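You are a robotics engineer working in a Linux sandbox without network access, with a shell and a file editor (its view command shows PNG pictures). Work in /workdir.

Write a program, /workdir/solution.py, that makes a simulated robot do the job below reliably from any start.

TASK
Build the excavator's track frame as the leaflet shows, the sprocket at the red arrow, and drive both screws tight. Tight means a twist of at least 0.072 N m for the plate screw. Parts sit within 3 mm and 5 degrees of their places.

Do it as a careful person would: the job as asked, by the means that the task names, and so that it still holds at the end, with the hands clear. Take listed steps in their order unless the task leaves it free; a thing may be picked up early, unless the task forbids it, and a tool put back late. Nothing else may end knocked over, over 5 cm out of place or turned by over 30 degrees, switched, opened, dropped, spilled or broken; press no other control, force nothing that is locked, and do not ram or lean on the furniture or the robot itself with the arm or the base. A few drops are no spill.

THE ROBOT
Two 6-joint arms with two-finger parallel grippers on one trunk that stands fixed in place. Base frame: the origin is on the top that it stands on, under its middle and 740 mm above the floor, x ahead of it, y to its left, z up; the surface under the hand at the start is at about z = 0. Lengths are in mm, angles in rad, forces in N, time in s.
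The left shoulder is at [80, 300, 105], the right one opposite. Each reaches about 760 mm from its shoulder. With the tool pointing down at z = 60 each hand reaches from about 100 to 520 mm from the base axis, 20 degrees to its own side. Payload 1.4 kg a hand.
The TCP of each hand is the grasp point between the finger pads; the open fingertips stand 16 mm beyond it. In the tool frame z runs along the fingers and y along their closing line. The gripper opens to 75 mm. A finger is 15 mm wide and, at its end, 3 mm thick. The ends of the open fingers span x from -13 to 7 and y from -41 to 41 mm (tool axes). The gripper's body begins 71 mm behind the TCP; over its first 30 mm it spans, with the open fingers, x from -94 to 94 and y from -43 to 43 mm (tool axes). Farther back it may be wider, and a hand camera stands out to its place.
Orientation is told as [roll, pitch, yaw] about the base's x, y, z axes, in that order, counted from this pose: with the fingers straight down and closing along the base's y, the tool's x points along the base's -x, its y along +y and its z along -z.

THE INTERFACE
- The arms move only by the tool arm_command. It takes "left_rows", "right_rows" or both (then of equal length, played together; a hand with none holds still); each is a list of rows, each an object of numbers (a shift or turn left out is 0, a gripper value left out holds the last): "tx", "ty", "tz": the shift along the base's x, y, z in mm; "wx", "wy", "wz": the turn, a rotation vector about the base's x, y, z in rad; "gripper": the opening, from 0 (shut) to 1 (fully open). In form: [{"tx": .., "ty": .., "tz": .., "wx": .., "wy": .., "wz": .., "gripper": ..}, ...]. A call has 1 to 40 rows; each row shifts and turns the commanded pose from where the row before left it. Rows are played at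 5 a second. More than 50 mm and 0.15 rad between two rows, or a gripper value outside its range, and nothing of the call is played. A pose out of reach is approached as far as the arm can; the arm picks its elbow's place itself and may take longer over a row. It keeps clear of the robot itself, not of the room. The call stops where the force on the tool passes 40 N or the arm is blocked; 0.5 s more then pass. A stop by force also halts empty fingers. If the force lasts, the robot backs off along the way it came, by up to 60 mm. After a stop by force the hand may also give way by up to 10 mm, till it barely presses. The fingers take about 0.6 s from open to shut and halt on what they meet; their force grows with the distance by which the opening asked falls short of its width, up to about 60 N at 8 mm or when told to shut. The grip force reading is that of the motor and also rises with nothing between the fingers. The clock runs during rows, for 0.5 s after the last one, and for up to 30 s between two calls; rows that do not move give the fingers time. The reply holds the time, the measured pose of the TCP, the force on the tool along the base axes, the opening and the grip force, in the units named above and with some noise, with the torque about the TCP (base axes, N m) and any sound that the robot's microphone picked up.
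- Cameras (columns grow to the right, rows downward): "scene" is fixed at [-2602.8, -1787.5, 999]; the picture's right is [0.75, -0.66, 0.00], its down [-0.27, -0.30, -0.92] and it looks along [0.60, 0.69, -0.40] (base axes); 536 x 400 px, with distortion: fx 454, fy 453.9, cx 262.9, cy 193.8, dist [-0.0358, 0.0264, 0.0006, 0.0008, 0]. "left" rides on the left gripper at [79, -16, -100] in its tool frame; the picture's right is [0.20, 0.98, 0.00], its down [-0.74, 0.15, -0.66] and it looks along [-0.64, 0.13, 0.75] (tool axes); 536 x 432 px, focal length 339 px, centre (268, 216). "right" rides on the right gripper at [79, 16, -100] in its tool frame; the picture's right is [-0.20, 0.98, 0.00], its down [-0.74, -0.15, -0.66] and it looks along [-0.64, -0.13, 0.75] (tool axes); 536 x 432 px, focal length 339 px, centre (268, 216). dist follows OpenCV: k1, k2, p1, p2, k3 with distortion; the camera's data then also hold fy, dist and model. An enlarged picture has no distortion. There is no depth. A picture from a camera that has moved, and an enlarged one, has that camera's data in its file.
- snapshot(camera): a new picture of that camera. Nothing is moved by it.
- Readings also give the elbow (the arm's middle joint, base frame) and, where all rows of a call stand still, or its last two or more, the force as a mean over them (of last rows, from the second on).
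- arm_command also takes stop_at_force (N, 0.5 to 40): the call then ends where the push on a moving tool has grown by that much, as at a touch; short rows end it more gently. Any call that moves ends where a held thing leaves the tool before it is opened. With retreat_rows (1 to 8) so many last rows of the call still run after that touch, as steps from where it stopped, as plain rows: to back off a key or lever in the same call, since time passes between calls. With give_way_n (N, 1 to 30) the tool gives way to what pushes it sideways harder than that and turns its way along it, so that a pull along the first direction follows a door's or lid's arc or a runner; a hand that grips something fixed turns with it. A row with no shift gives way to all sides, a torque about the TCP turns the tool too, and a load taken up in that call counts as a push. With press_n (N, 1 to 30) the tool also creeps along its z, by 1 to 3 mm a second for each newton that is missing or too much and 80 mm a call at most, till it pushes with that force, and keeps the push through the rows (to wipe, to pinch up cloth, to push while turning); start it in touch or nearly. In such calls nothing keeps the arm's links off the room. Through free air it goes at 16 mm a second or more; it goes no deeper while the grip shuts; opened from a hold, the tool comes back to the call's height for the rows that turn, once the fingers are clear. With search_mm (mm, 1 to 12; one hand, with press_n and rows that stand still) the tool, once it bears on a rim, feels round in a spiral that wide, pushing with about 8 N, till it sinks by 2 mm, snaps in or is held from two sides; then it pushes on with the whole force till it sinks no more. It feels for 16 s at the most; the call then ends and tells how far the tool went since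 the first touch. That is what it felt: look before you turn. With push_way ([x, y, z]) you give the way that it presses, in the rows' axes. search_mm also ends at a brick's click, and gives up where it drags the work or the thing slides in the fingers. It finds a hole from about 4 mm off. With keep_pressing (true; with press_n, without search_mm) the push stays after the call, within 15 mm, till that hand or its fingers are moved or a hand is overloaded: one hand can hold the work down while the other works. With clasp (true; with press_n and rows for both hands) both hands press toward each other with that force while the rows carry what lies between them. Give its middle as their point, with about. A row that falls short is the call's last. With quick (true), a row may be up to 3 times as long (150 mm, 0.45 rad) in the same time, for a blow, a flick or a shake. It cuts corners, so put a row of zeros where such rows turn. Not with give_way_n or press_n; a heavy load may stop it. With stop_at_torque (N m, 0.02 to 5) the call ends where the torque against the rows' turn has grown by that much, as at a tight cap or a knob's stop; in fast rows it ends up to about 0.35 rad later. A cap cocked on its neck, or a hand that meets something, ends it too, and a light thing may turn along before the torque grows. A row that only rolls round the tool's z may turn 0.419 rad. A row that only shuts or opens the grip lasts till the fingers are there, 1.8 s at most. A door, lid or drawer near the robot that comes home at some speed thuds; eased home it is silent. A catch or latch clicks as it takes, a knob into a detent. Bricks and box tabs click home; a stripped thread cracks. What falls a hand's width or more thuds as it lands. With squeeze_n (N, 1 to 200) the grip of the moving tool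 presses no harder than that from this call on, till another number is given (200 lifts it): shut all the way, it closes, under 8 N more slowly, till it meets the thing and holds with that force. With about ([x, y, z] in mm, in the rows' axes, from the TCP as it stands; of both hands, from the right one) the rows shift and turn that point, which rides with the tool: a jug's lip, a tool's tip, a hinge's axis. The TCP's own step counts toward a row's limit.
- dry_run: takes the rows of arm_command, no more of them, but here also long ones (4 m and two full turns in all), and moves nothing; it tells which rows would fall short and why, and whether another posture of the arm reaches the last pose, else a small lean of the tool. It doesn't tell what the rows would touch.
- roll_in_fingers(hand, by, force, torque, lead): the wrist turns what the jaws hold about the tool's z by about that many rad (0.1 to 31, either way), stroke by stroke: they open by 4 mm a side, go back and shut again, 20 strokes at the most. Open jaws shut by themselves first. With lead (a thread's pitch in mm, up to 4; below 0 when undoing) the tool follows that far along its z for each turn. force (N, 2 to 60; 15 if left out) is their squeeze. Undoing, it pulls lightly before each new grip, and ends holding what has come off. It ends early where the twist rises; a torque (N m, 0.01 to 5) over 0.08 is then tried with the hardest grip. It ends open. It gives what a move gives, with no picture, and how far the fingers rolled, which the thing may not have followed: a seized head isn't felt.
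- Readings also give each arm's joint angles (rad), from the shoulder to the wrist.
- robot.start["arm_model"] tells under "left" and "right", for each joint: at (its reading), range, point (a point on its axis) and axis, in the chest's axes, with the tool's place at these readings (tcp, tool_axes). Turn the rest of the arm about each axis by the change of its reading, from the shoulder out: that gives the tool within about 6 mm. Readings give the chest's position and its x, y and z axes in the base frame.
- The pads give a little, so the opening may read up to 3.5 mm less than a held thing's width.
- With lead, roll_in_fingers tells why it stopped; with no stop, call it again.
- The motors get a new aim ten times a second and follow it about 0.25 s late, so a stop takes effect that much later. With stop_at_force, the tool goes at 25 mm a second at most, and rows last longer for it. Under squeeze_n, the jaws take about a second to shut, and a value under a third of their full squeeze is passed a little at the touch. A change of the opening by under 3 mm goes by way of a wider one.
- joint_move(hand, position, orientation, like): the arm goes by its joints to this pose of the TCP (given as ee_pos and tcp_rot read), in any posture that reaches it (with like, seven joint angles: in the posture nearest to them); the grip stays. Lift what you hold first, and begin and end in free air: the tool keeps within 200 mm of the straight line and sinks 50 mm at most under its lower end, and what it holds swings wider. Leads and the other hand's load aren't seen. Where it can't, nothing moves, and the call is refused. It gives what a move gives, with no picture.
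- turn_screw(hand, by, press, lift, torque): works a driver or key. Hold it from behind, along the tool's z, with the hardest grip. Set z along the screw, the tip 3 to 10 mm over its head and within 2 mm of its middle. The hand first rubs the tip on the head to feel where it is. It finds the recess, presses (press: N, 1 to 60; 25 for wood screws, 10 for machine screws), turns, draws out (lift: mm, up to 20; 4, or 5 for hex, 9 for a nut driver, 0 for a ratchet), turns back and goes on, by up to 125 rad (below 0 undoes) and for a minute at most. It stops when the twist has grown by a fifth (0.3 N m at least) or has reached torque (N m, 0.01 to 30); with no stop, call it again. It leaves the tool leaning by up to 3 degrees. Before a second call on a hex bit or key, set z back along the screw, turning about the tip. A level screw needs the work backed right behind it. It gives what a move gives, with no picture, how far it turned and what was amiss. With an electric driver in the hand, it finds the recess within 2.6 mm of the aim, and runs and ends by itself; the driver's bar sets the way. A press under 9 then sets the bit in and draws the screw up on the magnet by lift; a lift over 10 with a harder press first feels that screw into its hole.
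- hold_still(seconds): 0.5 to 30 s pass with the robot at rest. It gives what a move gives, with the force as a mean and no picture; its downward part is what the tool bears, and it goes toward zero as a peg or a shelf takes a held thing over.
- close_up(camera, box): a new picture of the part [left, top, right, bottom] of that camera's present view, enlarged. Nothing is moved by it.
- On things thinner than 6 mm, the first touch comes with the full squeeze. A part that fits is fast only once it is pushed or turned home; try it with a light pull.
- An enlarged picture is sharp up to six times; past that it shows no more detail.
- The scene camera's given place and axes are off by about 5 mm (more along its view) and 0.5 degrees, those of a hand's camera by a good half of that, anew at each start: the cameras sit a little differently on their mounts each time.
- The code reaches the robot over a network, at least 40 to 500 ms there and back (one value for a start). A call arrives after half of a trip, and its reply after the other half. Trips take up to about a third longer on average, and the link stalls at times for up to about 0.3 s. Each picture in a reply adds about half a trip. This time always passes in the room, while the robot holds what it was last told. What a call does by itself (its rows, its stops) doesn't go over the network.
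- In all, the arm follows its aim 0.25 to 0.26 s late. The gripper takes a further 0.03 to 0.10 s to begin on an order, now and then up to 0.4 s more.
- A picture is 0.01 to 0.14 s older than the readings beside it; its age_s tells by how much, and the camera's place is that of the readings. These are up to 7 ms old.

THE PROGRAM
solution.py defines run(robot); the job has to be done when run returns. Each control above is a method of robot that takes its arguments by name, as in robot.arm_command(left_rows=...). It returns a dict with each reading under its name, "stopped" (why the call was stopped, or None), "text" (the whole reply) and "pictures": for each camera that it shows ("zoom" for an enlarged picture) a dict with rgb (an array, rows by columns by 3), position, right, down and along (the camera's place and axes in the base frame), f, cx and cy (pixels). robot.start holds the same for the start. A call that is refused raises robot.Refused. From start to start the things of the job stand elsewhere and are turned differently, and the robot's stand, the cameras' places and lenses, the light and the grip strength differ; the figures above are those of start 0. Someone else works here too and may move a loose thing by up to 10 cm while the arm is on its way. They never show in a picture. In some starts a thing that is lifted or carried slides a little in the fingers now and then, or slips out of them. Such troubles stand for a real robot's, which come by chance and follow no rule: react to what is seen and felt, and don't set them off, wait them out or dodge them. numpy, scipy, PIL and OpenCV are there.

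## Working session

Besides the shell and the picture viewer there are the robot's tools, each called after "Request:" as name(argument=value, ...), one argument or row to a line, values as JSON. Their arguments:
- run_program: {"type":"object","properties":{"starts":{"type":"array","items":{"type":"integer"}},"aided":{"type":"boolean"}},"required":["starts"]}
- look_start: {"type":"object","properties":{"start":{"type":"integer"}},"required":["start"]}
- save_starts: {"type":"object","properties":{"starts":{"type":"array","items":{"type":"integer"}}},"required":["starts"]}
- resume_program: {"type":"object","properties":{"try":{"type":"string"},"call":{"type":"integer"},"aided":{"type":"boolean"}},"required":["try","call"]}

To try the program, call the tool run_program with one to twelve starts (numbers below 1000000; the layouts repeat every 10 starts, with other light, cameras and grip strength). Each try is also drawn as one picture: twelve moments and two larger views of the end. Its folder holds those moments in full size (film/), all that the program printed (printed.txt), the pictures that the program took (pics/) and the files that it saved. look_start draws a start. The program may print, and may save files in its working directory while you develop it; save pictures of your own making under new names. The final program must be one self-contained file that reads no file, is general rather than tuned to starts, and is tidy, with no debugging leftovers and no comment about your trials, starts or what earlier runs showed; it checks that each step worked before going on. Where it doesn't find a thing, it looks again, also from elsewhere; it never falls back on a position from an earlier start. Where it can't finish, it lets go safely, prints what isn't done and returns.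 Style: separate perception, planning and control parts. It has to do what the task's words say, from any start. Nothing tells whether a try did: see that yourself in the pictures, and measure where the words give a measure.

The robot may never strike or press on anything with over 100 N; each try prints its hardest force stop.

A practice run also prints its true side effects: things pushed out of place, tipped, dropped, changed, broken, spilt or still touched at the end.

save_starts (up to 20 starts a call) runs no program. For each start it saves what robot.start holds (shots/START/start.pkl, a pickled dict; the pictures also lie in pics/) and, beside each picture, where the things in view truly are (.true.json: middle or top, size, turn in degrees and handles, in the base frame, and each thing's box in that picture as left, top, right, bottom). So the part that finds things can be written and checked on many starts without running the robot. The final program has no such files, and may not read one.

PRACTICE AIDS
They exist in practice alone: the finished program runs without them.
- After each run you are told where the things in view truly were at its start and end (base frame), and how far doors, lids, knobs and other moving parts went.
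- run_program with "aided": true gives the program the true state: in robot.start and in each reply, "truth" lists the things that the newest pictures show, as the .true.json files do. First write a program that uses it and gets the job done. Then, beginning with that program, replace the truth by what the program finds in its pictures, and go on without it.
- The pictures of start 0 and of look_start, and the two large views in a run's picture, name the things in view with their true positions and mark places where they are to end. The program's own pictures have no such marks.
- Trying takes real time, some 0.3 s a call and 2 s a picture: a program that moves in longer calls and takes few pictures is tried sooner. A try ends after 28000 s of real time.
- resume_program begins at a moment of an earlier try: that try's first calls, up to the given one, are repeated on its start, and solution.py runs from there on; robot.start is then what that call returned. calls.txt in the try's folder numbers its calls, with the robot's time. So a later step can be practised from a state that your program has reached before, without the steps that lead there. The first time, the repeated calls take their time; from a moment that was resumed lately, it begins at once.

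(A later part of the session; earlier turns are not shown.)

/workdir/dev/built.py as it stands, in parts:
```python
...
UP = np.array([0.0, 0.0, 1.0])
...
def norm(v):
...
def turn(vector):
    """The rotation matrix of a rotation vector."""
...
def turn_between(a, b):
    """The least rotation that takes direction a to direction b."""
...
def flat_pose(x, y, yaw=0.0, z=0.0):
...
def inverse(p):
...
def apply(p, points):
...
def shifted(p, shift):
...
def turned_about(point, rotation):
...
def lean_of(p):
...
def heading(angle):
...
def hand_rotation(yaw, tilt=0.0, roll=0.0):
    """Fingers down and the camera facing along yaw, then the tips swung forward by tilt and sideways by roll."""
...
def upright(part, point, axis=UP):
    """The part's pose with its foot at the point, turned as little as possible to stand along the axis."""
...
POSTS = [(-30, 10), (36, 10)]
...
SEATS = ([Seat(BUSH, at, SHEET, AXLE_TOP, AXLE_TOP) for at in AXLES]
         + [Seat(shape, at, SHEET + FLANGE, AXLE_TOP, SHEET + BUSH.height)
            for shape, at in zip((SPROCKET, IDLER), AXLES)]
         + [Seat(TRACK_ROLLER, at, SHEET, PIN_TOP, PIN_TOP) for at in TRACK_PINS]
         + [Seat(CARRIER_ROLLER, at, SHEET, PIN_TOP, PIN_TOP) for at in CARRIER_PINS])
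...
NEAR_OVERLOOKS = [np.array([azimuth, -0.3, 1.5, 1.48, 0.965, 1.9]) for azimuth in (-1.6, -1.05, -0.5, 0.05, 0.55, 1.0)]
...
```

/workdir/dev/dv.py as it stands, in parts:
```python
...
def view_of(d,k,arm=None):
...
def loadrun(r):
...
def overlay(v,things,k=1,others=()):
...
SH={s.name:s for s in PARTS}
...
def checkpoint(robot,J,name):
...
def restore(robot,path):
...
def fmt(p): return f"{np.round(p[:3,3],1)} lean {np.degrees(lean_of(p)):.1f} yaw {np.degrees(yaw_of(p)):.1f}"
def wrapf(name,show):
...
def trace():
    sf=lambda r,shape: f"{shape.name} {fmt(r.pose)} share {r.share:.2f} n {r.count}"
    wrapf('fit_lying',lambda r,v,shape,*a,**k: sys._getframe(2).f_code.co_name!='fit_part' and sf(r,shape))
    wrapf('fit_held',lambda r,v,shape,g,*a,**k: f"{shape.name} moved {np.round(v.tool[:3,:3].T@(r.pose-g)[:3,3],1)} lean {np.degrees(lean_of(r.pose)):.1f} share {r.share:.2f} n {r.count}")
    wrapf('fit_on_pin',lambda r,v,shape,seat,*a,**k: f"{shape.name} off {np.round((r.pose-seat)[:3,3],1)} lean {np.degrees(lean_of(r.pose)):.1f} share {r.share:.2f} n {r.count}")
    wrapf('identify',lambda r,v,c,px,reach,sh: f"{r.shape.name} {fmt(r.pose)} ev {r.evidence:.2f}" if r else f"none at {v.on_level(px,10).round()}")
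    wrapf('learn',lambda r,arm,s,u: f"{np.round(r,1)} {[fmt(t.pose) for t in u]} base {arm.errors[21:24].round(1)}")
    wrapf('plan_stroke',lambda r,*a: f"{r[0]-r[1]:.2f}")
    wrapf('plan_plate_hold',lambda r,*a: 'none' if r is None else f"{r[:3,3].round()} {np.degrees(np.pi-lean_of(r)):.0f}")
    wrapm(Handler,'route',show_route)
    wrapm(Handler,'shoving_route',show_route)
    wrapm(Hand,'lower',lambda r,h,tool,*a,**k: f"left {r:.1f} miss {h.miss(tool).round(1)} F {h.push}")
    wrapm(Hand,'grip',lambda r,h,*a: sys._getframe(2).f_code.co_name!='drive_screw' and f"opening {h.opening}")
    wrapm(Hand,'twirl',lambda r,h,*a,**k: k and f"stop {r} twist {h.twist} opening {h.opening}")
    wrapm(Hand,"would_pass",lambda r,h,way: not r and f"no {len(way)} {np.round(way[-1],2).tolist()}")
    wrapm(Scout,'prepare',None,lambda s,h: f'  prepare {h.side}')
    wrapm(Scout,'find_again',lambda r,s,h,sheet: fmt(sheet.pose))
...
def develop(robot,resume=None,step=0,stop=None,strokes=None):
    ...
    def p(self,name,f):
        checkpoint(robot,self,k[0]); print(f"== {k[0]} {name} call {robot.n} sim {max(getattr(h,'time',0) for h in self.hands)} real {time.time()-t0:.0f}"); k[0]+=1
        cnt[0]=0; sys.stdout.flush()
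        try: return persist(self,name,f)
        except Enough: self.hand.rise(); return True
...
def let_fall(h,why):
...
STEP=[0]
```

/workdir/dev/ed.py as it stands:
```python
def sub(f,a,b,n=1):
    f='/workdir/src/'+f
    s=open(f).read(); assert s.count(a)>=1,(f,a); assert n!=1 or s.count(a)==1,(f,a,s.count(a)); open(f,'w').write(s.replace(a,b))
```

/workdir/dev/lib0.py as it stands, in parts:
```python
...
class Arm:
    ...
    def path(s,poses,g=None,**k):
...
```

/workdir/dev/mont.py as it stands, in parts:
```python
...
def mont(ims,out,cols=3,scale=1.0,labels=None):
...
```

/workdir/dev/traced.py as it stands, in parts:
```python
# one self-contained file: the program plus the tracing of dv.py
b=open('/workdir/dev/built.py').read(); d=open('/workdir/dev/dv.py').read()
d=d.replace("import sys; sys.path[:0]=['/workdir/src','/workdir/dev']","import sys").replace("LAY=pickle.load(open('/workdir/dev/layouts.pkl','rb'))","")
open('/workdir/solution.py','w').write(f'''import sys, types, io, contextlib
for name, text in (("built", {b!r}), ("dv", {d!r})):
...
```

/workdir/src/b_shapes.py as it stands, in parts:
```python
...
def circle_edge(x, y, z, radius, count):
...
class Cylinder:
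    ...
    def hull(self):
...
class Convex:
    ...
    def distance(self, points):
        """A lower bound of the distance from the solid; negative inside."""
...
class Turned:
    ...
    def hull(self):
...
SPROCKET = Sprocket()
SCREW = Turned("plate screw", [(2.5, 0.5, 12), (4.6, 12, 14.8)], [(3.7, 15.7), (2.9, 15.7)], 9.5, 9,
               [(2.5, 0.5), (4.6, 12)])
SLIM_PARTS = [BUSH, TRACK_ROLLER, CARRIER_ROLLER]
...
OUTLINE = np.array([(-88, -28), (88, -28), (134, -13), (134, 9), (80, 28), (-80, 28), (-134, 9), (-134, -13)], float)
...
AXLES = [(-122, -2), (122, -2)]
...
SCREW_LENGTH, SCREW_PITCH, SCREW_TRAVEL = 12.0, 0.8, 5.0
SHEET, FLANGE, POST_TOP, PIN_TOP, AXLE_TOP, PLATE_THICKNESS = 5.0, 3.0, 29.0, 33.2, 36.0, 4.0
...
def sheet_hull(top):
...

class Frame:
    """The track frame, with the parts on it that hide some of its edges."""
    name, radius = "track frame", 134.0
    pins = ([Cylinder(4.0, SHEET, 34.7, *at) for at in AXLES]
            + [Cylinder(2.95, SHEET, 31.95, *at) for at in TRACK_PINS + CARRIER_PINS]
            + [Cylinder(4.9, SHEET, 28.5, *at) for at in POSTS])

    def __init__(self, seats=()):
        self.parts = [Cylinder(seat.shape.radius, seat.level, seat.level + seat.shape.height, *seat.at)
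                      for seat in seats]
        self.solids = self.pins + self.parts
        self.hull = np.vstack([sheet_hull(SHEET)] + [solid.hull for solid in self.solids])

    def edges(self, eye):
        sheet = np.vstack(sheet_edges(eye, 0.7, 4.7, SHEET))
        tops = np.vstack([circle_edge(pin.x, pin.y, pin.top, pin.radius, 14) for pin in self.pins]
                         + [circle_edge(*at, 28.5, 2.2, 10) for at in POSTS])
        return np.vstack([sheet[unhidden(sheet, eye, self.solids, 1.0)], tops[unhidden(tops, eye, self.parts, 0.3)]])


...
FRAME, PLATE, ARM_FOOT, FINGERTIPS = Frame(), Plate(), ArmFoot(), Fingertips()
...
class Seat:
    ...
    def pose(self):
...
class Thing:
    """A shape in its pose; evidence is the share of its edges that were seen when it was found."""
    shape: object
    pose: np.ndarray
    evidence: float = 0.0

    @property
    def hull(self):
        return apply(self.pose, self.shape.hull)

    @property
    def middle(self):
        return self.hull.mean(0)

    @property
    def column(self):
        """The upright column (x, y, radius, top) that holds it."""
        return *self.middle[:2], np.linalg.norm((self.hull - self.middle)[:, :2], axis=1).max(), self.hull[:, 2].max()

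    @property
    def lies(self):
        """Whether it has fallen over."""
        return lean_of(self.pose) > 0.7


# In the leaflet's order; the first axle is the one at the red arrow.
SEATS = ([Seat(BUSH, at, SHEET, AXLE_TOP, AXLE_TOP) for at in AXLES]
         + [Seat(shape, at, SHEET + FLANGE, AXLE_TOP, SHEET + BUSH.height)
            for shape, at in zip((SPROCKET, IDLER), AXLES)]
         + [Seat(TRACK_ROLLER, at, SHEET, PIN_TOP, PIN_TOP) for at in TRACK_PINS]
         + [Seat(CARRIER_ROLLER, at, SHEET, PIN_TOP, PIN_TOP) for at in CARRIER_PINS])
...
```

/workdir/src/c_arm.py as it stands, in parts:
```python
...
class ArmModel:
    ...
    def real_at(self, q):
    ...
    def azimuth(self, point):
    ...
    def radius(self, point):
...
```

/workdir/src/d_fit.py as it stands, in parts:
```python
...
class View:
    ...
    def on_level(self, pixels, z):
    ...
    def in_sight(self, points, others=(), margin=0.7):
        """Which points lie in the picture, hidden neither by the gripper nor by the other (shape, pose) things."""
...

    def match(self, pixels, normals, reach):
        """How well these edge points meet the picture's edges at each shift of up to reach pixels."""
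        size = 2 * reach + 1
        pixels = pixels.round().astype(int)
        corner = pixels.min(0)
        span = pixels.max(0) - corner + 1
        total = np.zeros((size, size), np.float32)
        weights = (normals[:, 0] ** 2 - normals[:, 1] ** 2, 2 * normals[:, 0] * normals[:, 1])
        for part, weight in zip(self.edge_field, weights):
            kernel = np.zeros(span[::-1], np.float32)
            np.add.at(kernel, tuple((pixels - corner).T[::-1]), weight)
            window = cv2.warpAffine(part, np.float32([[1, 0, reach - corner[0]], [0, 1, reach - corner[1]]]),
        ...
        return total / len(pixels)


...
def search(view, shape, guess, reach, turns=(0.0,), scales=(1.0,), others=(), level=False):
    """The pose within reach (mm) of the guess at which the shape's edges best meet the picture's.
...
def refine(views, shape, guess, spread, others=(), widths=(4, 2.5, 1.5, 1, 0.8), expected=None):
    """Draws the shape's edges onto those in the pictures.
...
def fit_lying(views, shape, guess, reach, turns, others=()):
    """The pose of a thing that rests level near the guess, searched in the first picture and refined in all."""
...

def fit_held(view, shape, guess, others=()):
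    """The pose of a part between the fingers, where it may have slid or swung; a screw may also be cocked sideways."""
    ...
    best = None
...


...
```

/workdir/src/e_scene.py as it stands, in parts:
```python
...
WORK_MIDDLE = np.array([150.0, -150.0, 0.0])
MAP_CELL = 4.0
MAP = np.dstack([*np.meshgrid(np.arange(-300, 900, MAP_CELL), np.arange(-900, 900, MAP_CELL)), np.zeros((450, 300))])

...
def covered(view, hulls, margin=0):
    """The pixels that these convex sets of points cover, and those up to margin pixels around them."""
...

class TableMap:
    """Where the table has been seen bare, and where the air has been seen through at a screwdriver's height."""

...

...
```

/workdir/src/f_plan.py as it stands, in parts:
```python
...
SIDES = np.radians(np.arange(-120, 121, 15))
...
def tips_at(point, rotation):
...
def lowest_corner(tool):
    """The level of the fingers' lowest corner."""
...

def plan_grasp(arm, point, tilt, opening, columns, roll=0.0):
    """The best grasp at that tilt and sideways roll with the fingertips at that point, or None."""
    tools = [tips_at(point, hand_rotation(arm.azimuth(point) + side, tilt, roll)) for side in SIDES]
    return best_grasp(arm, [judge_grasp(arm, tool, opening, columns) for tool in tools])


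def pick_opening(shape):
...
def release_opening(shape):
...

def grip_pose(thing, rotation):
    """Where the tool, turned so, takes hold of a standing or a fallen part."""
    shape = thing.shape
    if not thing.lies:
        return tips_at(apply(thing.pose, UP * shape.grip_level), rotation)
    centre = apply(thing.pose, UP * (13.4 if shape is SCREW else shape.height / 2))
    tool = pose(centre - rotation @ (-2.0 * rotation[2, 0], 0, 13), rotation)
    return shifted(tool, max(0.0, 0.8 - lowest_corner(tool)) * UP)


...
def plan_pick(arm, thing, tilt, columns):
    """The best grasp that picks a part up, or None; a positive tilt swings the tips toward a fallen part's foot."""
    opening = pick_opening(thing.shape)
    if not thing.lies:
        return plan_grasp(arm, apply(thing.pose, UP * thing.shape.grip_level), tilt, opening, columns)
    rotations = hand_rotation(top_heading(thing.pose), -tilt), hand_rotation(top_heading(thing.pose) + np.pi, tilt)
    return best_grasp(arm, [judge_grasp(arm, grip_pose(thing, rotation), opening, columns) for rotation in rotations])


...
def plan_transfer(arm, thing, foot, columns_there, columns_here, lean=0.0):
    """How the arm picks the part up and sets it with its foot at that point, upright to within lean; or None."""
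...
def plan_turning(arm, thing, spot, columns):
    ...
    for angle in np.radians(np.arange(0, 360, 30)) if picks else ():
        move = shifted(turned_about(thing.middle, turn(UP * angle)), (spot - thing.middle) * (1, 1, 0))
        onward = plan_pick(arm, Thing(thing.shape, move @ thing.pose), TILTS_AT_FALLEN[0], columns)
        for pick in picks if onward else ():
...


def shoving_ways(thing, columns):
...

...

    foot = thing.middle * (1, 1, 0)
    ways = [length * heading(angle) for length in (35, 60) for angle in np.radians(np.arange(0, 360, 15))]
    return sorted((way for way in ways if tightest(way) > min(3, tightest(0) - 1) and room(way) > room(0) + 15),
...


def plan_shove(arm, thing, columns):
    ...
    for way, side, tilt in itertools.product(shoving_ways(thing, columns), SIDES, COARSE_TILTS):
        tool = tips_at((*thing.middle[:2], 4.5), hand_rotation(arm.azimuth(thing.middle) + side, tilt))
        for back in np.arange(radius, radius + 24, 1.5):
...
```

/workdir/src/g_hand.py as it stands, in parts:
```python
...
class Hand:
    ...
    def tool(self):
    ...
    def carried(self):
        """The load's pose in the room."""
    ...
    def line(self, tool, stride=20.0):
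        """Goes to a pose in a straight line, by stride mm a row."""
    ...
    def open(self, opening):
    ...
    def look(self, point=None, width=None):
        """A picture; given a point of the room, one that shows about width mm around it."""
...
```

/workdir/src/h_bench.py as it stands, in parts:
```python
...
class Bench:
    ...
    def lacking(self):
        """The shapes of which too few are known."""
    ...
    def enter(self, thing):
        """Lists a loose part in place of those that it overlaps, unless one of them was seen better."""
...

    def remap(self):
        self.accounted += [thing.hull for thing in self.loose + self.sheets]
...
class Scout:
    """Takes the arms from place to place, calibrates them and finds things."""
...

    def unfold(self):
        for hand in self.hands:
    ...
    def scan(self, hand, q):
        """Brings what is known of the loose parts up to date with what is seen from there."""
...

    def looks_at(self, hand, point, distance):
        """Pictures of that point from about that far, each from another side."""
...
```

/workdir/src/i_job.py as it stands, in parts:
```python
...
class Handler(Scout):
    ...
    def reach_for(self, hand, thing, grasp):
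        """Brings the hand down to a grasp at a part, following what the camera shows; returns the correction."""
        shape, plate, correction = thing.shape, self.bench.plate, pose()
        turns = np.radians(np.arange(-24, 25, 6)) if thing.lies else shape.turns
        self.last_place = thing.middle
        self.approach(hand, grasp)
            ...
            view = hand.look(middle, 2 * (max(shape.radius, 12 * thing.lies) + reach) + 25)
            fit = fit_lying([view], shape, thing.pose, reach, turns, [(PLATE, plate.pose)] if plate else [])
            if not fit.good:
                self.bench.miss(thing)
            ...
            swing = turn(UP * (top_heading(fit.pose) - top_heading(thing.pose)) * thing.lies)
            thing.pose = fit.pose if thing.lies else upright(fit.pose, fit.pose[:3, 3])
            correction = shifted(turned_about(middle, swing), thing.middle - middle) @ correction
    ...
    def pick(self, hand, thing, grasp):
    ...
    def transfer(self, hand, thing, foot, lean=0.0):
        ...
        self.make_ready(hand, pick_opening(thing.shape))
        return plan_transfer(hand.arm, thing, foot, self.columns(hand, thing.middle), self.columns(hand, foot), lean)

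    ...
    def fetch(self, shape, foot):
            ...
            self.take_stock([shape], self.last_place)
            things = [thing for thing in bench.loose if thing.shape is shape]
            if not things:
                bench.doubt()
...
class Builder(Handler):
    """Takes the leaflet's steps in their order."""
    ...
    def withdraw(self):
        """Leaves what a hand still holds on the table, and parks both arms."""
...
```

```bash
cd /workdir/dev; python - <<'E'
from ed import sub
# screw gripped a little higher
sub('b_shapes.py','[(3.7, 15.7), (2.9, 15.7)], 9.5, 9,','[(3.7, 15.7), (2.9, 15.7)], 11, 9,')
sub('b_shapes.py','''    """A shape in its pose; evidence is the share of its edges that were seen when it was found."""
    shape: object
    pose: np.ndarray
    evidence: float = 0.0
''','''    """A shape in its pose.

    evidence is the share of its edges that were seen when it was found; floor is the level of the frame or the plate
    for a part that has dropped on one of them.
    """
    shape: object
    pose: np.ndarray
    evidence: float = 0.0
    floor: float = 0.0
''')
sub('b_shapes.py','''        return lean_of(self.pose) > 0.7
''','''        return lean_of(self.pose) > 0.7

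    @property
    def propped(self):
        """Whether it leans on something, neither standing nor lying flat."""
        rests = [0.0] + ([lean_of(self.shape.lying)] if self.shape.rests_on else [])
        return all(abs(lean_of(self.pose) - rest) > 0.1 for rest in rests)
''')
sub('d_fit.py','''    def match(self, pixels, normals, reach):''','''    def ignore(self, mask):
        """Leaves the edges in this part of the picture out of later searches."""
        self.edge_field = [np.where(mask, np.float32(0), part) for part in self.edge_field]

    def match(self, pixels, normals, reach):''')
sub('d_fit.py','''def fit_held(''','''def fit_propped(views, shape, guess, reach, turns, others=()):
    """The pose of a part that leans on something, about as the guess does."""
    guess = search(views[0], shape, guess, reach, turns, level=True)[0]
    fit = refine(views, shape, guess, [5, 5, 5, 0.15, 0.15, 0.15], others, (8, 6, 4, 2.5, 1.5))
    return refine(views, shape, fit.pose, [3, 3, 3, 0.1, 0.1, 0.1], others)


def fit_held(''')
sub('e_scene.py','''class TableMap:''','''def leaning_poses(shape):
    """A spread of the poses in which a part may lean on something, with its top toward x and its lowest rim at 0."""
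    leans = (0.3, 0.6, 0.9, 1.2) if shape in SLIM_PARTS else () if shape is SCREW else (0.2, 0.4, 0.6)
    rims = np.vstack([solid.hull for solid in shape.solids])
    rotations = [turn((0, lean, 0)) @ turn(spin * UP) for lean in leans for spin in shape.turns[::3]]
    return [pose(-(rims @ rotation[2]).min() * UP, rotation) for rotation in rotations]


def identify_astray(view, shape, point, reach, floor_at, others):
    """A part of that shape that has dropped within reach of that point, on or against other things; or None.

    floor_at tells the level of the table, the frame or the plate at a point; others are the known things.
    """
    def placed(rest, level):
        return shifted(rest, (*(point - apply(rest, UP * shape.height / 2))[:2], level))

    view.ignore(covered(view, [thing.hull for thing in others if thing.shape is shape], 4))
    others, headings, found = [(thing.shape, thing.pose) for thing in others], np.radians(np.arange(0, 360, 12)), {}
    for level in {floor_at(point + reach * heading(angle)) for angle in headings}:
        fits = [fit_lying([view], shape, placed(pose(), level), reach, shape.turns, others)]
        if shape.rests_on:
            fits.append(fit_lying([view], shape, placed(shape.lying, level), reach, headings, others))
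        fits += [fit_propped([view], shape, placed(rest, level), reach, headings, others) for rest in leaning_poses(shape)]
        for index, fit in enumerate(fits):
            thing = Thing(shape, fit.pose, fit.share)
            thing.floor = floor_at(thing.middle)
            found[thing] = fit
    return found


class TableMap:''')
E
python build.py
cat > t_as.py <<'E'
from dv import *; from mont import mont
import time
run=sys.argv[1]; d=loadrun(run); J=restore(None,f'{run}/ck_{sys.argv[2]}.pkl'); b=J.bench; shape=SH[sys.argv[3]]
def floor_at(p):
    for sheet,top in ((b.plate,PLATE_THICKNESS),(b.frame,SHEET)):
        if cv2.pointPolygonTest(OUTLINE.astype(np.float32),tuple(apply(inverse(sheet.pose),p)[:2]),True)>-3: return round(sheet.pose[2,3]+top,1)
    return 0.
ims=[]
for k in map(int,sys.argv[4].split(',')):
    v=view_of(d,k); t=time.time()
    p=v.on_level(np.array([268,216]),15)*(1,1,0)+(8,-10,0)
    f=identify_astray(v,shape,p,32,floor_at,b.sheets)
    L=sorted(f.items(),key=lambda i:-i[1].count*i[1].share**2)
    print(k,round(time.time()-t,1))
    for th,fit in L[:5]: print('  ',fmt(th.pose),f'{fit.share:.2f} {fit.least_share:.2f} {fit.count}',th.floor,th.middle.round())
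    ims.append(overlay(v,[(shape,L[0][0].pose)],1))
mont(ims,'/tmp/a.png',3,1)
E
python t_as.py 051_start59 3 'drive sprocket' 80,88
```

```text
80 13.5
   [272.  -57.4  12. ] lean 30.6 yaw -79.9 0.95 0.90 175 0.0 [276. -60.  21.]
   [272.  -57.4  12.1] lean 30.6 yaw -79.9 0.95 0.89 174 0.0 [276. -60.  21.]
   [272.  -57.4  12.1] lean 30.6 yaw -79.9 0.95 0.89 174 0.0 [276. -60.  21.]
   [272.  -57.4  12.1] lean 30.6 yaw -79.9 0.95 0.89 174 0.0 [276. -60.  21.]
   [272.  -57.4  12.2] lean 30.6 yaw -53.9 0.94 0.89 172 0.0 [276. -60.  21.]
88 10.4
   [271.7 -57.5  11.7] lean 30.6 yaw -26.1 0.90 0.82 167 0.0 [276. -61.  20.]
   [271.7 -57.5  11.7] lean 30.6 yaw -26.1 0.90 0.82 167 0.0 [276. -61.  20.]
   [271.7 -57.5  11.7] lean 30.6 yaw -26.1 0.90 0.82 167 0.0 [276. -61.  20.]
   [271.7 -57.5  11.7] lean 30.6 yaw -26.1 0.90 0.82 167 0.0 [276. -61.  20.]
   [271.7 -57.5  11.7] lean 30.6 yaw -26.1 0.90 0.82 167 0.0 [276. -61.  20.]
```

```bash
cd /workdir/dev; python - <<'E'
from ed import sub
s=open('/workdir/src/e_scene.py').read()
a=s.index('def leaning_poses'); b=s.index('class TableMap:')
s=s[:a]+'''def leaning_poses(shape):
    """A spread of the poses in which a part may lean on something, with its top toward x and its lowest rim at 0."""
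    leans = (0.3, 0.6, 0.9, 1.2) if shape in SLIM_PARTS else () if shape is SCREW else (0.25, 0.5)
    rims = np.vstack([solid.hull for solid in shape.solids])
    rotations = [turn((0, lean, 0)) @ turn(spin * UP) for lean in leans for spin in shape.turns[1::3] or (0,)]
    return [pose(-(rims @ rotation[2]).min() * UP, rotation) for rotation in rotations]


def identify_stray(view, shape, point, floor_at, known):
    """The part of that shape that has dropped near that point, on or against the known things; or None.

    floor_at tells the level of the table, the frame or the plate at a point.
    """
    def placed(rest, level):
        return shifted(rest, (*(point - apply(rest, UP * shape.height / 2))[:2], level))

    view.ignore(covered(view, [thing.hull for thing in known if thing.shape is shape], 4))
    others, headings = [(thing.shape, thing.pose) for thing in known], np.radians(np.arange(0, 360, 15))
    rests = [(pose(), shape.turns)] + [(shape.lying, headings)] * bool(shape.rests_on)
    levels = {floor_at(point + STRAY_REACH * heading(angle)) for angle in headings}
    tries = [(fit_lying([view], shape, placed(rest, level), STRAY_REACH, turns, others), level)
             for level in levels for rest, turns in rests]
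    tries += [(fit_propped([view], shape, placed(rest, max(levels)), STRAY_REACH, headings, others), None)
              for rest in leaning_poses(shape)]
    found = {}
    for fit, level in tries:
        thing = Thing(shape, fit.pose, fit.share)
        thing.floor = floor_at(thing.middle)
        if fit.share > 0.66 and fit.count > 45 and fit.least_share > 0.5 and level in (None, thing.floor):
            found[thing] = fit.count * fit.share ** 2 * (0.85 if level is None else 1)
    return max(found, key=found.get, default=None)


'''+s[b:]
s=s.replace('shape.turns[1::3] or (0,)','shape.turns[::4]')
s=s.replace('MAP_CELL = 4.0\n','MAP_CELL, STRAY_REACH = 4.0, 28.0\n')
open('/workdir/src/e_scene.py','w').write(s)

sub('h_bench.py','''    def remap(self):''','''    def floor_at(self, point):
        """The level of the plate, the frame or the table at that point."""
        for sheet, top in ((self.plate, PLATE_THICKNESS), (self.frame, SHEET)):
            if sheet and SHEET_AREA.distance(apply(inverse(sheet.pose), point) * (1, 1, 0)) < 2:
                return sheet.pose[2, 3] + top
        return 0.0

    def known(self):
        """The frame, the plate and the parts that are open to view."""
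        if self.plate_on:
            fitted = [Thing(SCREW, self.plate.pose @ pose((*post, PLATE_THICKNESS - SCREW_LENGTH + gap)))
                      for post, gap in self.screwed.items()]
        else:
            fitted = [Thing(seat.shape, self.frame.pose @ seat.pose) for seat in self.filled]
        return self.sheets + fitted + self.loose

    def nooks(self, near):
        """Points all over the frame and the plate and around that point, the nearest to it first."""
        points = [apply(sheet.pose, (x, y, 5)) for sheet in self.sheets[self.plate_on:]
                  for x in range(-135, 136, 45) for y in (-23, 23)]
        around = [np.array([near[0] + x, near[1] + y, 5]) for x in (-45, 0, 45) for y in (-45, 0, 45)]
        points += [point for point in around if all(norm((point - other)[:2]) > 20 for other in points)]
        return sorted(points, key=lambda point: norm((point - near)[:2]))

    def remap(self):''')
sub('h_bench.py','''    def looks_at(self, hand, point, distance):''','''    def look_for_stray(self, shape, near):
        """Looks closely at the places where a dropped part is missed from high above, beginning near that point."""
        bench, points = self.bench, self.bench.nooks(near)
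        while points:
            hand = min(self.ready, key=lambda hand: abs(hand.arm.radius(points[0]) - 250))
            first, view = points[0], next(self.looks_at(hand, points[0], 230), None)
            seen = [view and norm(point - first) < 70 and view.in_sight(circle_edge(*point, 30, 8)[:, :3]).all()
                    for point in points]
            seen[0] = True
            for point in itertools.compress(points, seen) if view else ():
                close = hand.look(point, 2 * (shape.radius + STRAY_REACH) + 20)
                if thing := identify_stray(close, shape, point, bench.floor_at, bench.known()):
                    return bench.enter(thing)
            points = [point for point, done in zip(points, seen) if not done]

    def looks_at(self, hand, point, distance):''')
sub('h_bench.py','''    def unfold(self):''','''    def columns_around(self, hand, thing):
        """What is in this hand's way at a loose part, apart from what that part rests on."""
        columns = self.columns(hand, thing.middle)
        return columns[columns[:, 3] > thing.floor + 3 * bool(thing.floor)]

    def unfold(self):''')
sub('b_shapes.py','''class Frame:''','''SHEET_AREA = Convex(sheet_hull(SHEET))


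class Frame:''')
sub('i_job.py','self.columns(hand, thing.middle)','self.columns_around(hand, thing)',n=0)
sub('i_job.py','''        shape, plate, correction = thing.shape, self.bench.plate, pose()
        turns = np.radians(np.arange(-24, 25, 6)) if thing.lies else shape.turns
''','''        shape, standing, correction = thing.shape, not (thing.lies or thing.propped), pose()
        turns = shape.turns if standing else np.radians(np.arange(-24, 25, 6)) if thing.lies else (0.0,)
        sheets = [(sheet.shape, sheet.pose) for sheet in self.bench.sheets]
''')
sub('i_job.py','''            fit = fit_lying([view], shape, thing.pose, reach, turns, [(PLATE, plate.pose)] if plate else [])
''','''            fit = (fit_propped if thing.propped else fit_lying)([view], shape, thing.pose, reach, turns, sheets)
''')
sub('i_job.py','thing.pose = fit.pose if thing.lies else upright(fit.pose, fit.pose[:3, 3])','thing.pose = upright(fit.pose, fit.pose[:3, 3]) if standing else fit.pose')
sub('i_job.py','''            things = [thing for thing in bench.loose if thing.shape is shape]
            if not things:''','''            if shape in bench.lacking() and self.last_place is not None:
                self.look_for_stray(shape, self.last_place)
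            things = [thing for thing in bench.loose if thing.shape is shape]
            things = [thing for thing in things if thing.floor or thing.propped] or things
            if not things:''')
# planning
sub('f_plan.py','''def plan_grasp(arm, point, tilt, opening, columns, roll=0.0):
    """The best grasp at that tilt and sideways roll with the fingertips at that point, or None."""
    tools = [tips_at(point, hand_rotation(arm.azimuth(point) + side, tilt, roll)) for side in SIDES]
''','''def plan_grasp(arm, point, tilt, opening, columns, roll=0.0, axis=UP):
    """The best grasp at that tilt and sideways roll against the axis, with the fingertips at that point; or None."""
    tools = [tips_at(point, turn_between(UP, axis) @ hand_rotation(arm.azimuth(point) + side, tilt, roll))
             for side in SIDES]
''')
sub('f_plan.py','max(0.0, 0.8 - lowest_corner(tool))','max(0.0, thing.floor + 0.8 - lowest_corner(tool))')
sub('f_plan.py','''    opening = pick_opening(thing.shape)
    if not thing.lies:
        return plan_grasp(arm, apply(thing.pose, UP * thing.shape.grip_level), tilt, opening, columns)
''','''    shape = thing.shape
    opening = release_opening(shape) if thing.floor and shape is not SCREW else pick_opening(shape)
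    if not thing.lies:
        axis = thing.pose[:3, 2] if thing.propped else UP
        return plan_grasp(arm, apply(thing.pose, UP * shape.grip_level), tilt, opening, columns, axis=axis)
''')
sub('f_plan.py','''        move = shifted(turned_about(thing.middle, turn(UP * angle)), (spot - thing.middle) * (1, 1, 0))
''','''        move = shifted(turned_about(thing.middle, turn(UP * angle)), spot - thing.foot)
''')
sub('f_plan.py','''    foot = thing.middle * (1, 1, 0)
''','''    foot = thing.foot
''')
sub('f_plan.py','tips_at((*thing.middle[:2], 4.5), ','tips_at(thing.foot + 4.5 * UP, ')
sub('b_shapes.py','''    @property
    def column(self):''','''    @property
    def foot(self):
        """The point of its floor under its middle."""
        return np.array([*self.middle[:2], self.floor])

    @property
    def column(self):''')
sub('f_plan.py','''def grip_pose(thing, rotation):
    """Where the tool, turned so, takes hold of a standing or a fallen part."""
    shape = thing.shape
    if not thing.lies:
        return tips_at(apply(thing.pose, UP * shape.grip_level), rotation)
''','''def grip_pose(thing, rotation):
    """Where the tool, turned so, takes hold of a fallen part."""
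    shape = thing.shape
''')
E
grep -n "grip_pose" ../src/*.py; python build.py; awk '{ if (length($0)>120) print FILENAME":"FNR": "$0 }' ../src/*.py
cat > t_as.py <<'E'
from dv import *; from mont import mont
import time,glob
def test(run,step,shape,ks,show=True):
    d=loadrun(run); J=restore(None,f'{run}/ck_{step}.pkl'); b=J.bench; ims=[]
    for k in ks:
        v=view_of(d,k); t=time.time()
        p=v.on_level(np.array([268,216]),15)+(8,-10,0)
        th=identify_stray(v,shape,p,b.floor_at,b.known())
        print(run,k,shape.name,round(time.time()-t,1),th and (fmt(th.pose),round(th.evidence,2),th.floor,th.middle.round()))
        ims.append(overlay(v,[(shape,th.pose)] if th else [],1))
    return ims,J,th
if __name__=='__main__':
    ims,J,th=test('051_start59',3,SPROCKET,[80,88])
    h=J.hands[0]; h.arm.leeway=lambda *a:12.
    foot=apply(J.bench.frame.pose,(*AXLES[0],8))
    w=plan_transfer(h.arm,th,foot,J.columns_around(h,th),J.columns(h,foot))
    print(w.merit,w.pick.gap,w.pick.merit,w.pick.tool.round(2),w.pick.postures)
E
python t_as.py
```

```text
../src/f_plan.py:228:def grip_pose(thing, rotation):
../src/f_plan.py:249:    return best_grasp(arm, [judge_grasp(arm, grip_pose(thing, rotation), opening, columns) for rotation in rotations])
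051_start59 80 drive sprocket 3.0 ('[272.  -57.4  12.1] lean 30.6 yaw -79.9', 0.95, 0.0, array([276., -60.,  21.]))
051_start59 88 drive sprocket 2.7 ('[271.7 -57.5  11.7] lean 30.6 yaw -26.1', 0.9, 0.0, array([276., -61.,  20.]))
14.162951186579683 11.918095424619459 13.636462891094357 [[  0.54  -0.8   -0.26 281.63]
 [ -0.82  -0.57   0.06 -62.72]
 [ -0.2    0.18  -0.96  39.18]
 [  0.     0.     0.     1.  ]] [array([ 0.84,  0.4 ,  1.48,  1.42,  1.36, -1.37]), array([ 0.84,  0.43,  1.64,  1.23,  1.36, -1.37])]
```

```bash
cd /workdir/dev; python - <<'E'
from ed import sub
sub('h_bench.py','''                if thing := identify_stray(close, shape, point, bench.floor_at, bench.known()):
                    return bench.enter(thing)
''','''                thing = identify_stray(close, shape, point, bench.floor_at, bench.known())
                if thing and all(norm(thing.middle - hull.mean(0)) > 8 for hull in bench.mistaken):
                    return bench.enter(thing)
''')
E
python build.py; nproc
cat > t_mc.py <<'E'
from dv import *
import multiprocessing as mp, time
Scout.park=lambda *a,**k:None; Scout.make_ready=lambda *a,**k:None
def one(seed):
    r=np.random.default_rng(seed); run=f'051_start{r.choice([51,52,54,56,57,58,60,55])}'; step=int(r.choice([1,2,5,6,7,8,9,10,12,13]))
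    J=restore(None,f'{run}/ck_{step}.pkl'); b=J.bench
    for h in J.hands: h.arm.leeway=lambda *a:12.
    J.prepare=lambda h: J.colours.__setitem__(h,None)
    shape=SEATS[step-1].shape if step<11 else SCREW
    foot=apply(b.frame.pose,(*SEATS[step-1].at,5)) if step<11 else apply(b.plate.pose,(*POSTS[step-12],-2))
    sheet=b.frame if step<11 else b.plate
    while True:
        p=apply(sheet.pose,(r.uniform(-120,120),r.uniform(-24,24),0)); fl=b.floor_at(p)
        rest=shape.lying if r.random()<0.8 or shape is SCREW else pose()
        P=flat_pose(0,0,r.uniform(0,6.28),fl)@rest; P=shifted(P,(p-apply(P,UP*shape.height/2))*(1,1,0))
        th=Thing(shape,P,0.9,fl)
        pts=np.vstack([apply(P,s.hull) for s in shape.solids]+[apply(P,Cylinder(s.radius,z,z).hull) for s in shape.solids for z in np.linspace(s.bottom,s.top,5)]+[th.middle[None]])
        loc=apply(inverse(b.frame.pose),pts)
        if fl and all((np.hypot(loc[:,0]-s.x,loc[:,1]-s.y)>s.radius).all() and Convex(th.hull).distance(apply(b.frame.pose,(s.x,s.y,12)))>0 for s in b.frame.shape.solids if step<11): break
    b.loose.append(th); t=time.time()
    route=J.route([th],foot)
    return run,step,shape.name,th.lies,apply(inverse(sheet.pose),th.middle)[:2].round(),route and (route.mode.name,round(route.merit),round(route.transfer.pick.gap,1)),round(time.time()-t)
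if __name__=='__main__':
    with mp.Pool(8) as p:
        for x in p.imap(one,range(int(sys.argv[1]))): print(*x,flush=True)
E
export OMP_NUM_THREADS=1 OPENBLAS_NUM_THREADS=1; timeout 500 python t_mc.py 40
```

```text
2
051_start60 9 carrier roller False [-28.  24.] ('DIRECT', 19, 11.9) 2
051_start56 8 track roller False [-53.  -1.] ('DIRECT', 12, 3.4) 6
051_start60 5 track roller True [-48.  15.] ('RELAY', 3, 4.5) 3
051_start60 1 axle bush True [-93.  -5.] ('RELAY', 4, 5.5) 2
051_start58 13 plate screw True [ 3. 23.] ('DIRECT', 7, 14.6) 1
051_start58 12 plate screw True [74.  1.] ('RELAY', 2, 80.0) 10
051_start56 8 track roller True [-15.   4.] ('RELAY', -4, -1.1) 7
051_start55 9 carrier roller False [ 90. -24.] ('DIRECT', 7, 1.5) 10
051_start58 6 track roller True [ -5. -12.] ('RELAY', -7, -2.4) 31
051_start56 12 plate screw True [-51.   5.] ('RELAY', 7, 62.9) 6
051_start60 13 plate screw True [-70.  16.] ('RELAY', 7, 21.4) 7
051_start52 2 axle bush True [-0.  5.] ('RELAY', 4, 7.4) 7
051_start57 5 track roller True [ 86. -24.] ('SHOVE', 12, 5.5) 60
051_start55 12 plate screw True [85. 15.] ('DIRECT', 7, 17.6) 1
051_start52 12 plate screw True [-33.  10.] ('RELAY', 2, 48.3) 48
051_start55 9 carrier roller False [-64.   2.] ('DIRECT', 15, 6.3) 9
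051_start57 8 track roller True [-10.   5.] ('RELAY', 4, 4.9) 2
051_start58 12 plate screw True [-81.   3.] ('RELAY', 2, 80.0) 9
051_start55 6 track roller True [ 52. -11.] ('RELAY', 4, 6.0) 7
051_start57 7 track roller False [ 9. -2.] ('DIRECT', 10, 6.0) 6
051_start55 5 track roller True [-50.  -3.] ('RELAY', 2, 4.8) 9
051_start54 10 carrier roller True [-7. 13.] ('RELAY', 4, 4.5) 13
051_start60 6 track roller True [13.  5.] ('RELAY', -4, 0.3) 27
051_start51 9 carrier roller True [-1. 12.] ('RELAY', 6, 7.3) 2
051_start56 6 track roller True [17. 18.] ('RELAY', 0, 2.4) 9
051_start57 2 axle bush True [-87.   8.] ('RELAY', 5, 6.4) 2
051_start60 7 track roller True [12.  6.] ('RELAY', -2, 1.5) 46
051_start51 9 carrier roller True [-56.  14.] ('SHOVE', 6, 1.2) 47
051_start58 12 plate screw True [92. 13.] ('RELAY', 2, 80.0) 9
051_start55 1 axle bush True [2. 1.] ('RELAY', 3, 7.8) 6
051_start51 5 track roller False [58.  0.] ('DIRECT', 12, 3.5) 5
051_start57 13 plate screw True [-104.    8.] ('DIRECT', 8, 49.5) 1
051_start55 2 axle bush True [-10.  -9.] ('RELAY', 3, 5.7) 10
051_start55 7 track roller True [17. 20.] ('RELAY', -6, 0.7) 31
051_start51 1 axle bush True [ 89. -12.] ('RELAY', 3, 8.8) 4
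051_start51 6 track roller False [-10.  21.] ('DIRECT', 18, 17.1) 2
051_start56 2 axle bush False [3. 2.] ('DIRECT', 18, 9.4) 2
051_start52 10 carrier roller True [-12.  23.] ('RELAY', -5, -1.3) 21
051_start52 7 track roller True [41. -5.] ('RELAY', -5, -1.8) 23
051_start55 8 track roller True [-8. 12.] ('RELAY', -1, 2.1) 12
```

```bash
cd /workdir/dev; cat >> dv.py <<'E'
def droptest(robot,resume=None,step=0,stop=14):
    """test faults: lets parts fall over the frame and the plate; a failed step is skipped"""
    import io,contextlib,zlib
    r=np.random.default_rng(zlib.crc32(robot.start['pictures']['right']['rgb'].tobytes())); kind=int(r.integers(2))
    only=[0,1+kind,3+kind]+sorted(int(k) for k in r.choice([5,6,7,8],2,replace=False))+[int(r.choice([9,10])),11,12,13]
    drop=set(int(k) for k in r.choice(only[1:6],4,replace=False))|{12+kind}
    if resume: drop={k for k in drop if k>step}
    pending=[0]
    def falling(name):
        f=getattr(Builder,name)
        def g(self,hand,put,where):
            if STEP[0]-1 in drop:
                drop.remove(STEP[0]-1); sheet=self.bench.sheets[self.bench.plate_on]
                at=apply(inverse(sheet.pose),hand.carried[:3,3]); x=np.clip(at[0]+r.uniform(-50,50),-110,110)
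                p=apply(sheet.pose,(x,r.uniform(-24,24),0))
                hand.line(shifted(hand.tool,(p-hand.carried[:3,3])*(1,1,0)),15); pending[0]=1; let_fall(hand,'over')
            return f(self,hand,put,where)
        setattr(Builder,name,g)
    falling('slide_on'); falling('insert_screw')
    ts=Scout.take_stock
    def quick(self,shapes,near=None):
        if not pending[0]: return ts(self,shapes,near)
        pending[0]=0; h=self.hands[0]
        for q in sorted(NEAR_OVERLOOKS,key=lambda q:norm((h.arm.real_at(q)[:3,3]-near)[:2]))[:2]:
            if set(shapes)&set(self.bench.lacking()): self.scan(h,q)
        self.bench.remap()
    Scout.take_stock=quick
    built.PATIENCE=6
    p0=Builder.persist; res=[]
    def p(self,name,f):
        k=STEP[0]-1
        if k not in only: return True
        was=k in drop; ok=p0(self,name,f); res.append(f"{k}{'*'*was}{'' if ok else ' FAIL'}")
        if not ok:
            with suppress(Setback): self.withdraw()
        return ok or k not in (0,11)
    Builder.persist=p
    out=io.StringIO()
    try:
        with contextlib.redirect_stdout(out): develop(robot,resume,step,stop)
    finally:
        open('trace.txt','w').write(out.getvalue()); print(res)
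E
python - <<'E'
s=open('/workdir/dev/dv.py').read()
s=s.replace("""    wrapf('learn',""","""    wrapf('identify_stray',lambda r,v,shape,p,*a: f"{r.shape.name} {fmt(r.pose)} ev {r.evidence:.2f} floor {r.floor:.1f} mid {r.middle.round()}" if r else f"none at {p.round()}")
    wrapf('fit_propped',lambda r,v,shape,*a,**k: sys._getframe(2).f_code.co_name=='reach_for' and sf(r,shape))
    wrapf('learn',""").replace("sys._getframe(2).f_code.co_name!='fit_part'","sys._getframe(2).f_code.co_name not in('fit_part','identify_stray')")
s=s.replace("checkpoint(robot,self,k[0]); print(","checkpoint(robot,self,k[0]); print(")
open('/workdir/dev/dv.py','w').write(s)
open('/workdir/solution.py','w').write("import sys; sys.path.insert(0,'/workdir/dev')\nfrom dv import *\ndef run(robot): droptest(robot)\n")
E
python -c "
import sys; sys.path.insert(0,'/workdir'); import solution"; df -h /workdir | tail -1
```

```text
/dev/vda        252G   18G   65G  22% /
```

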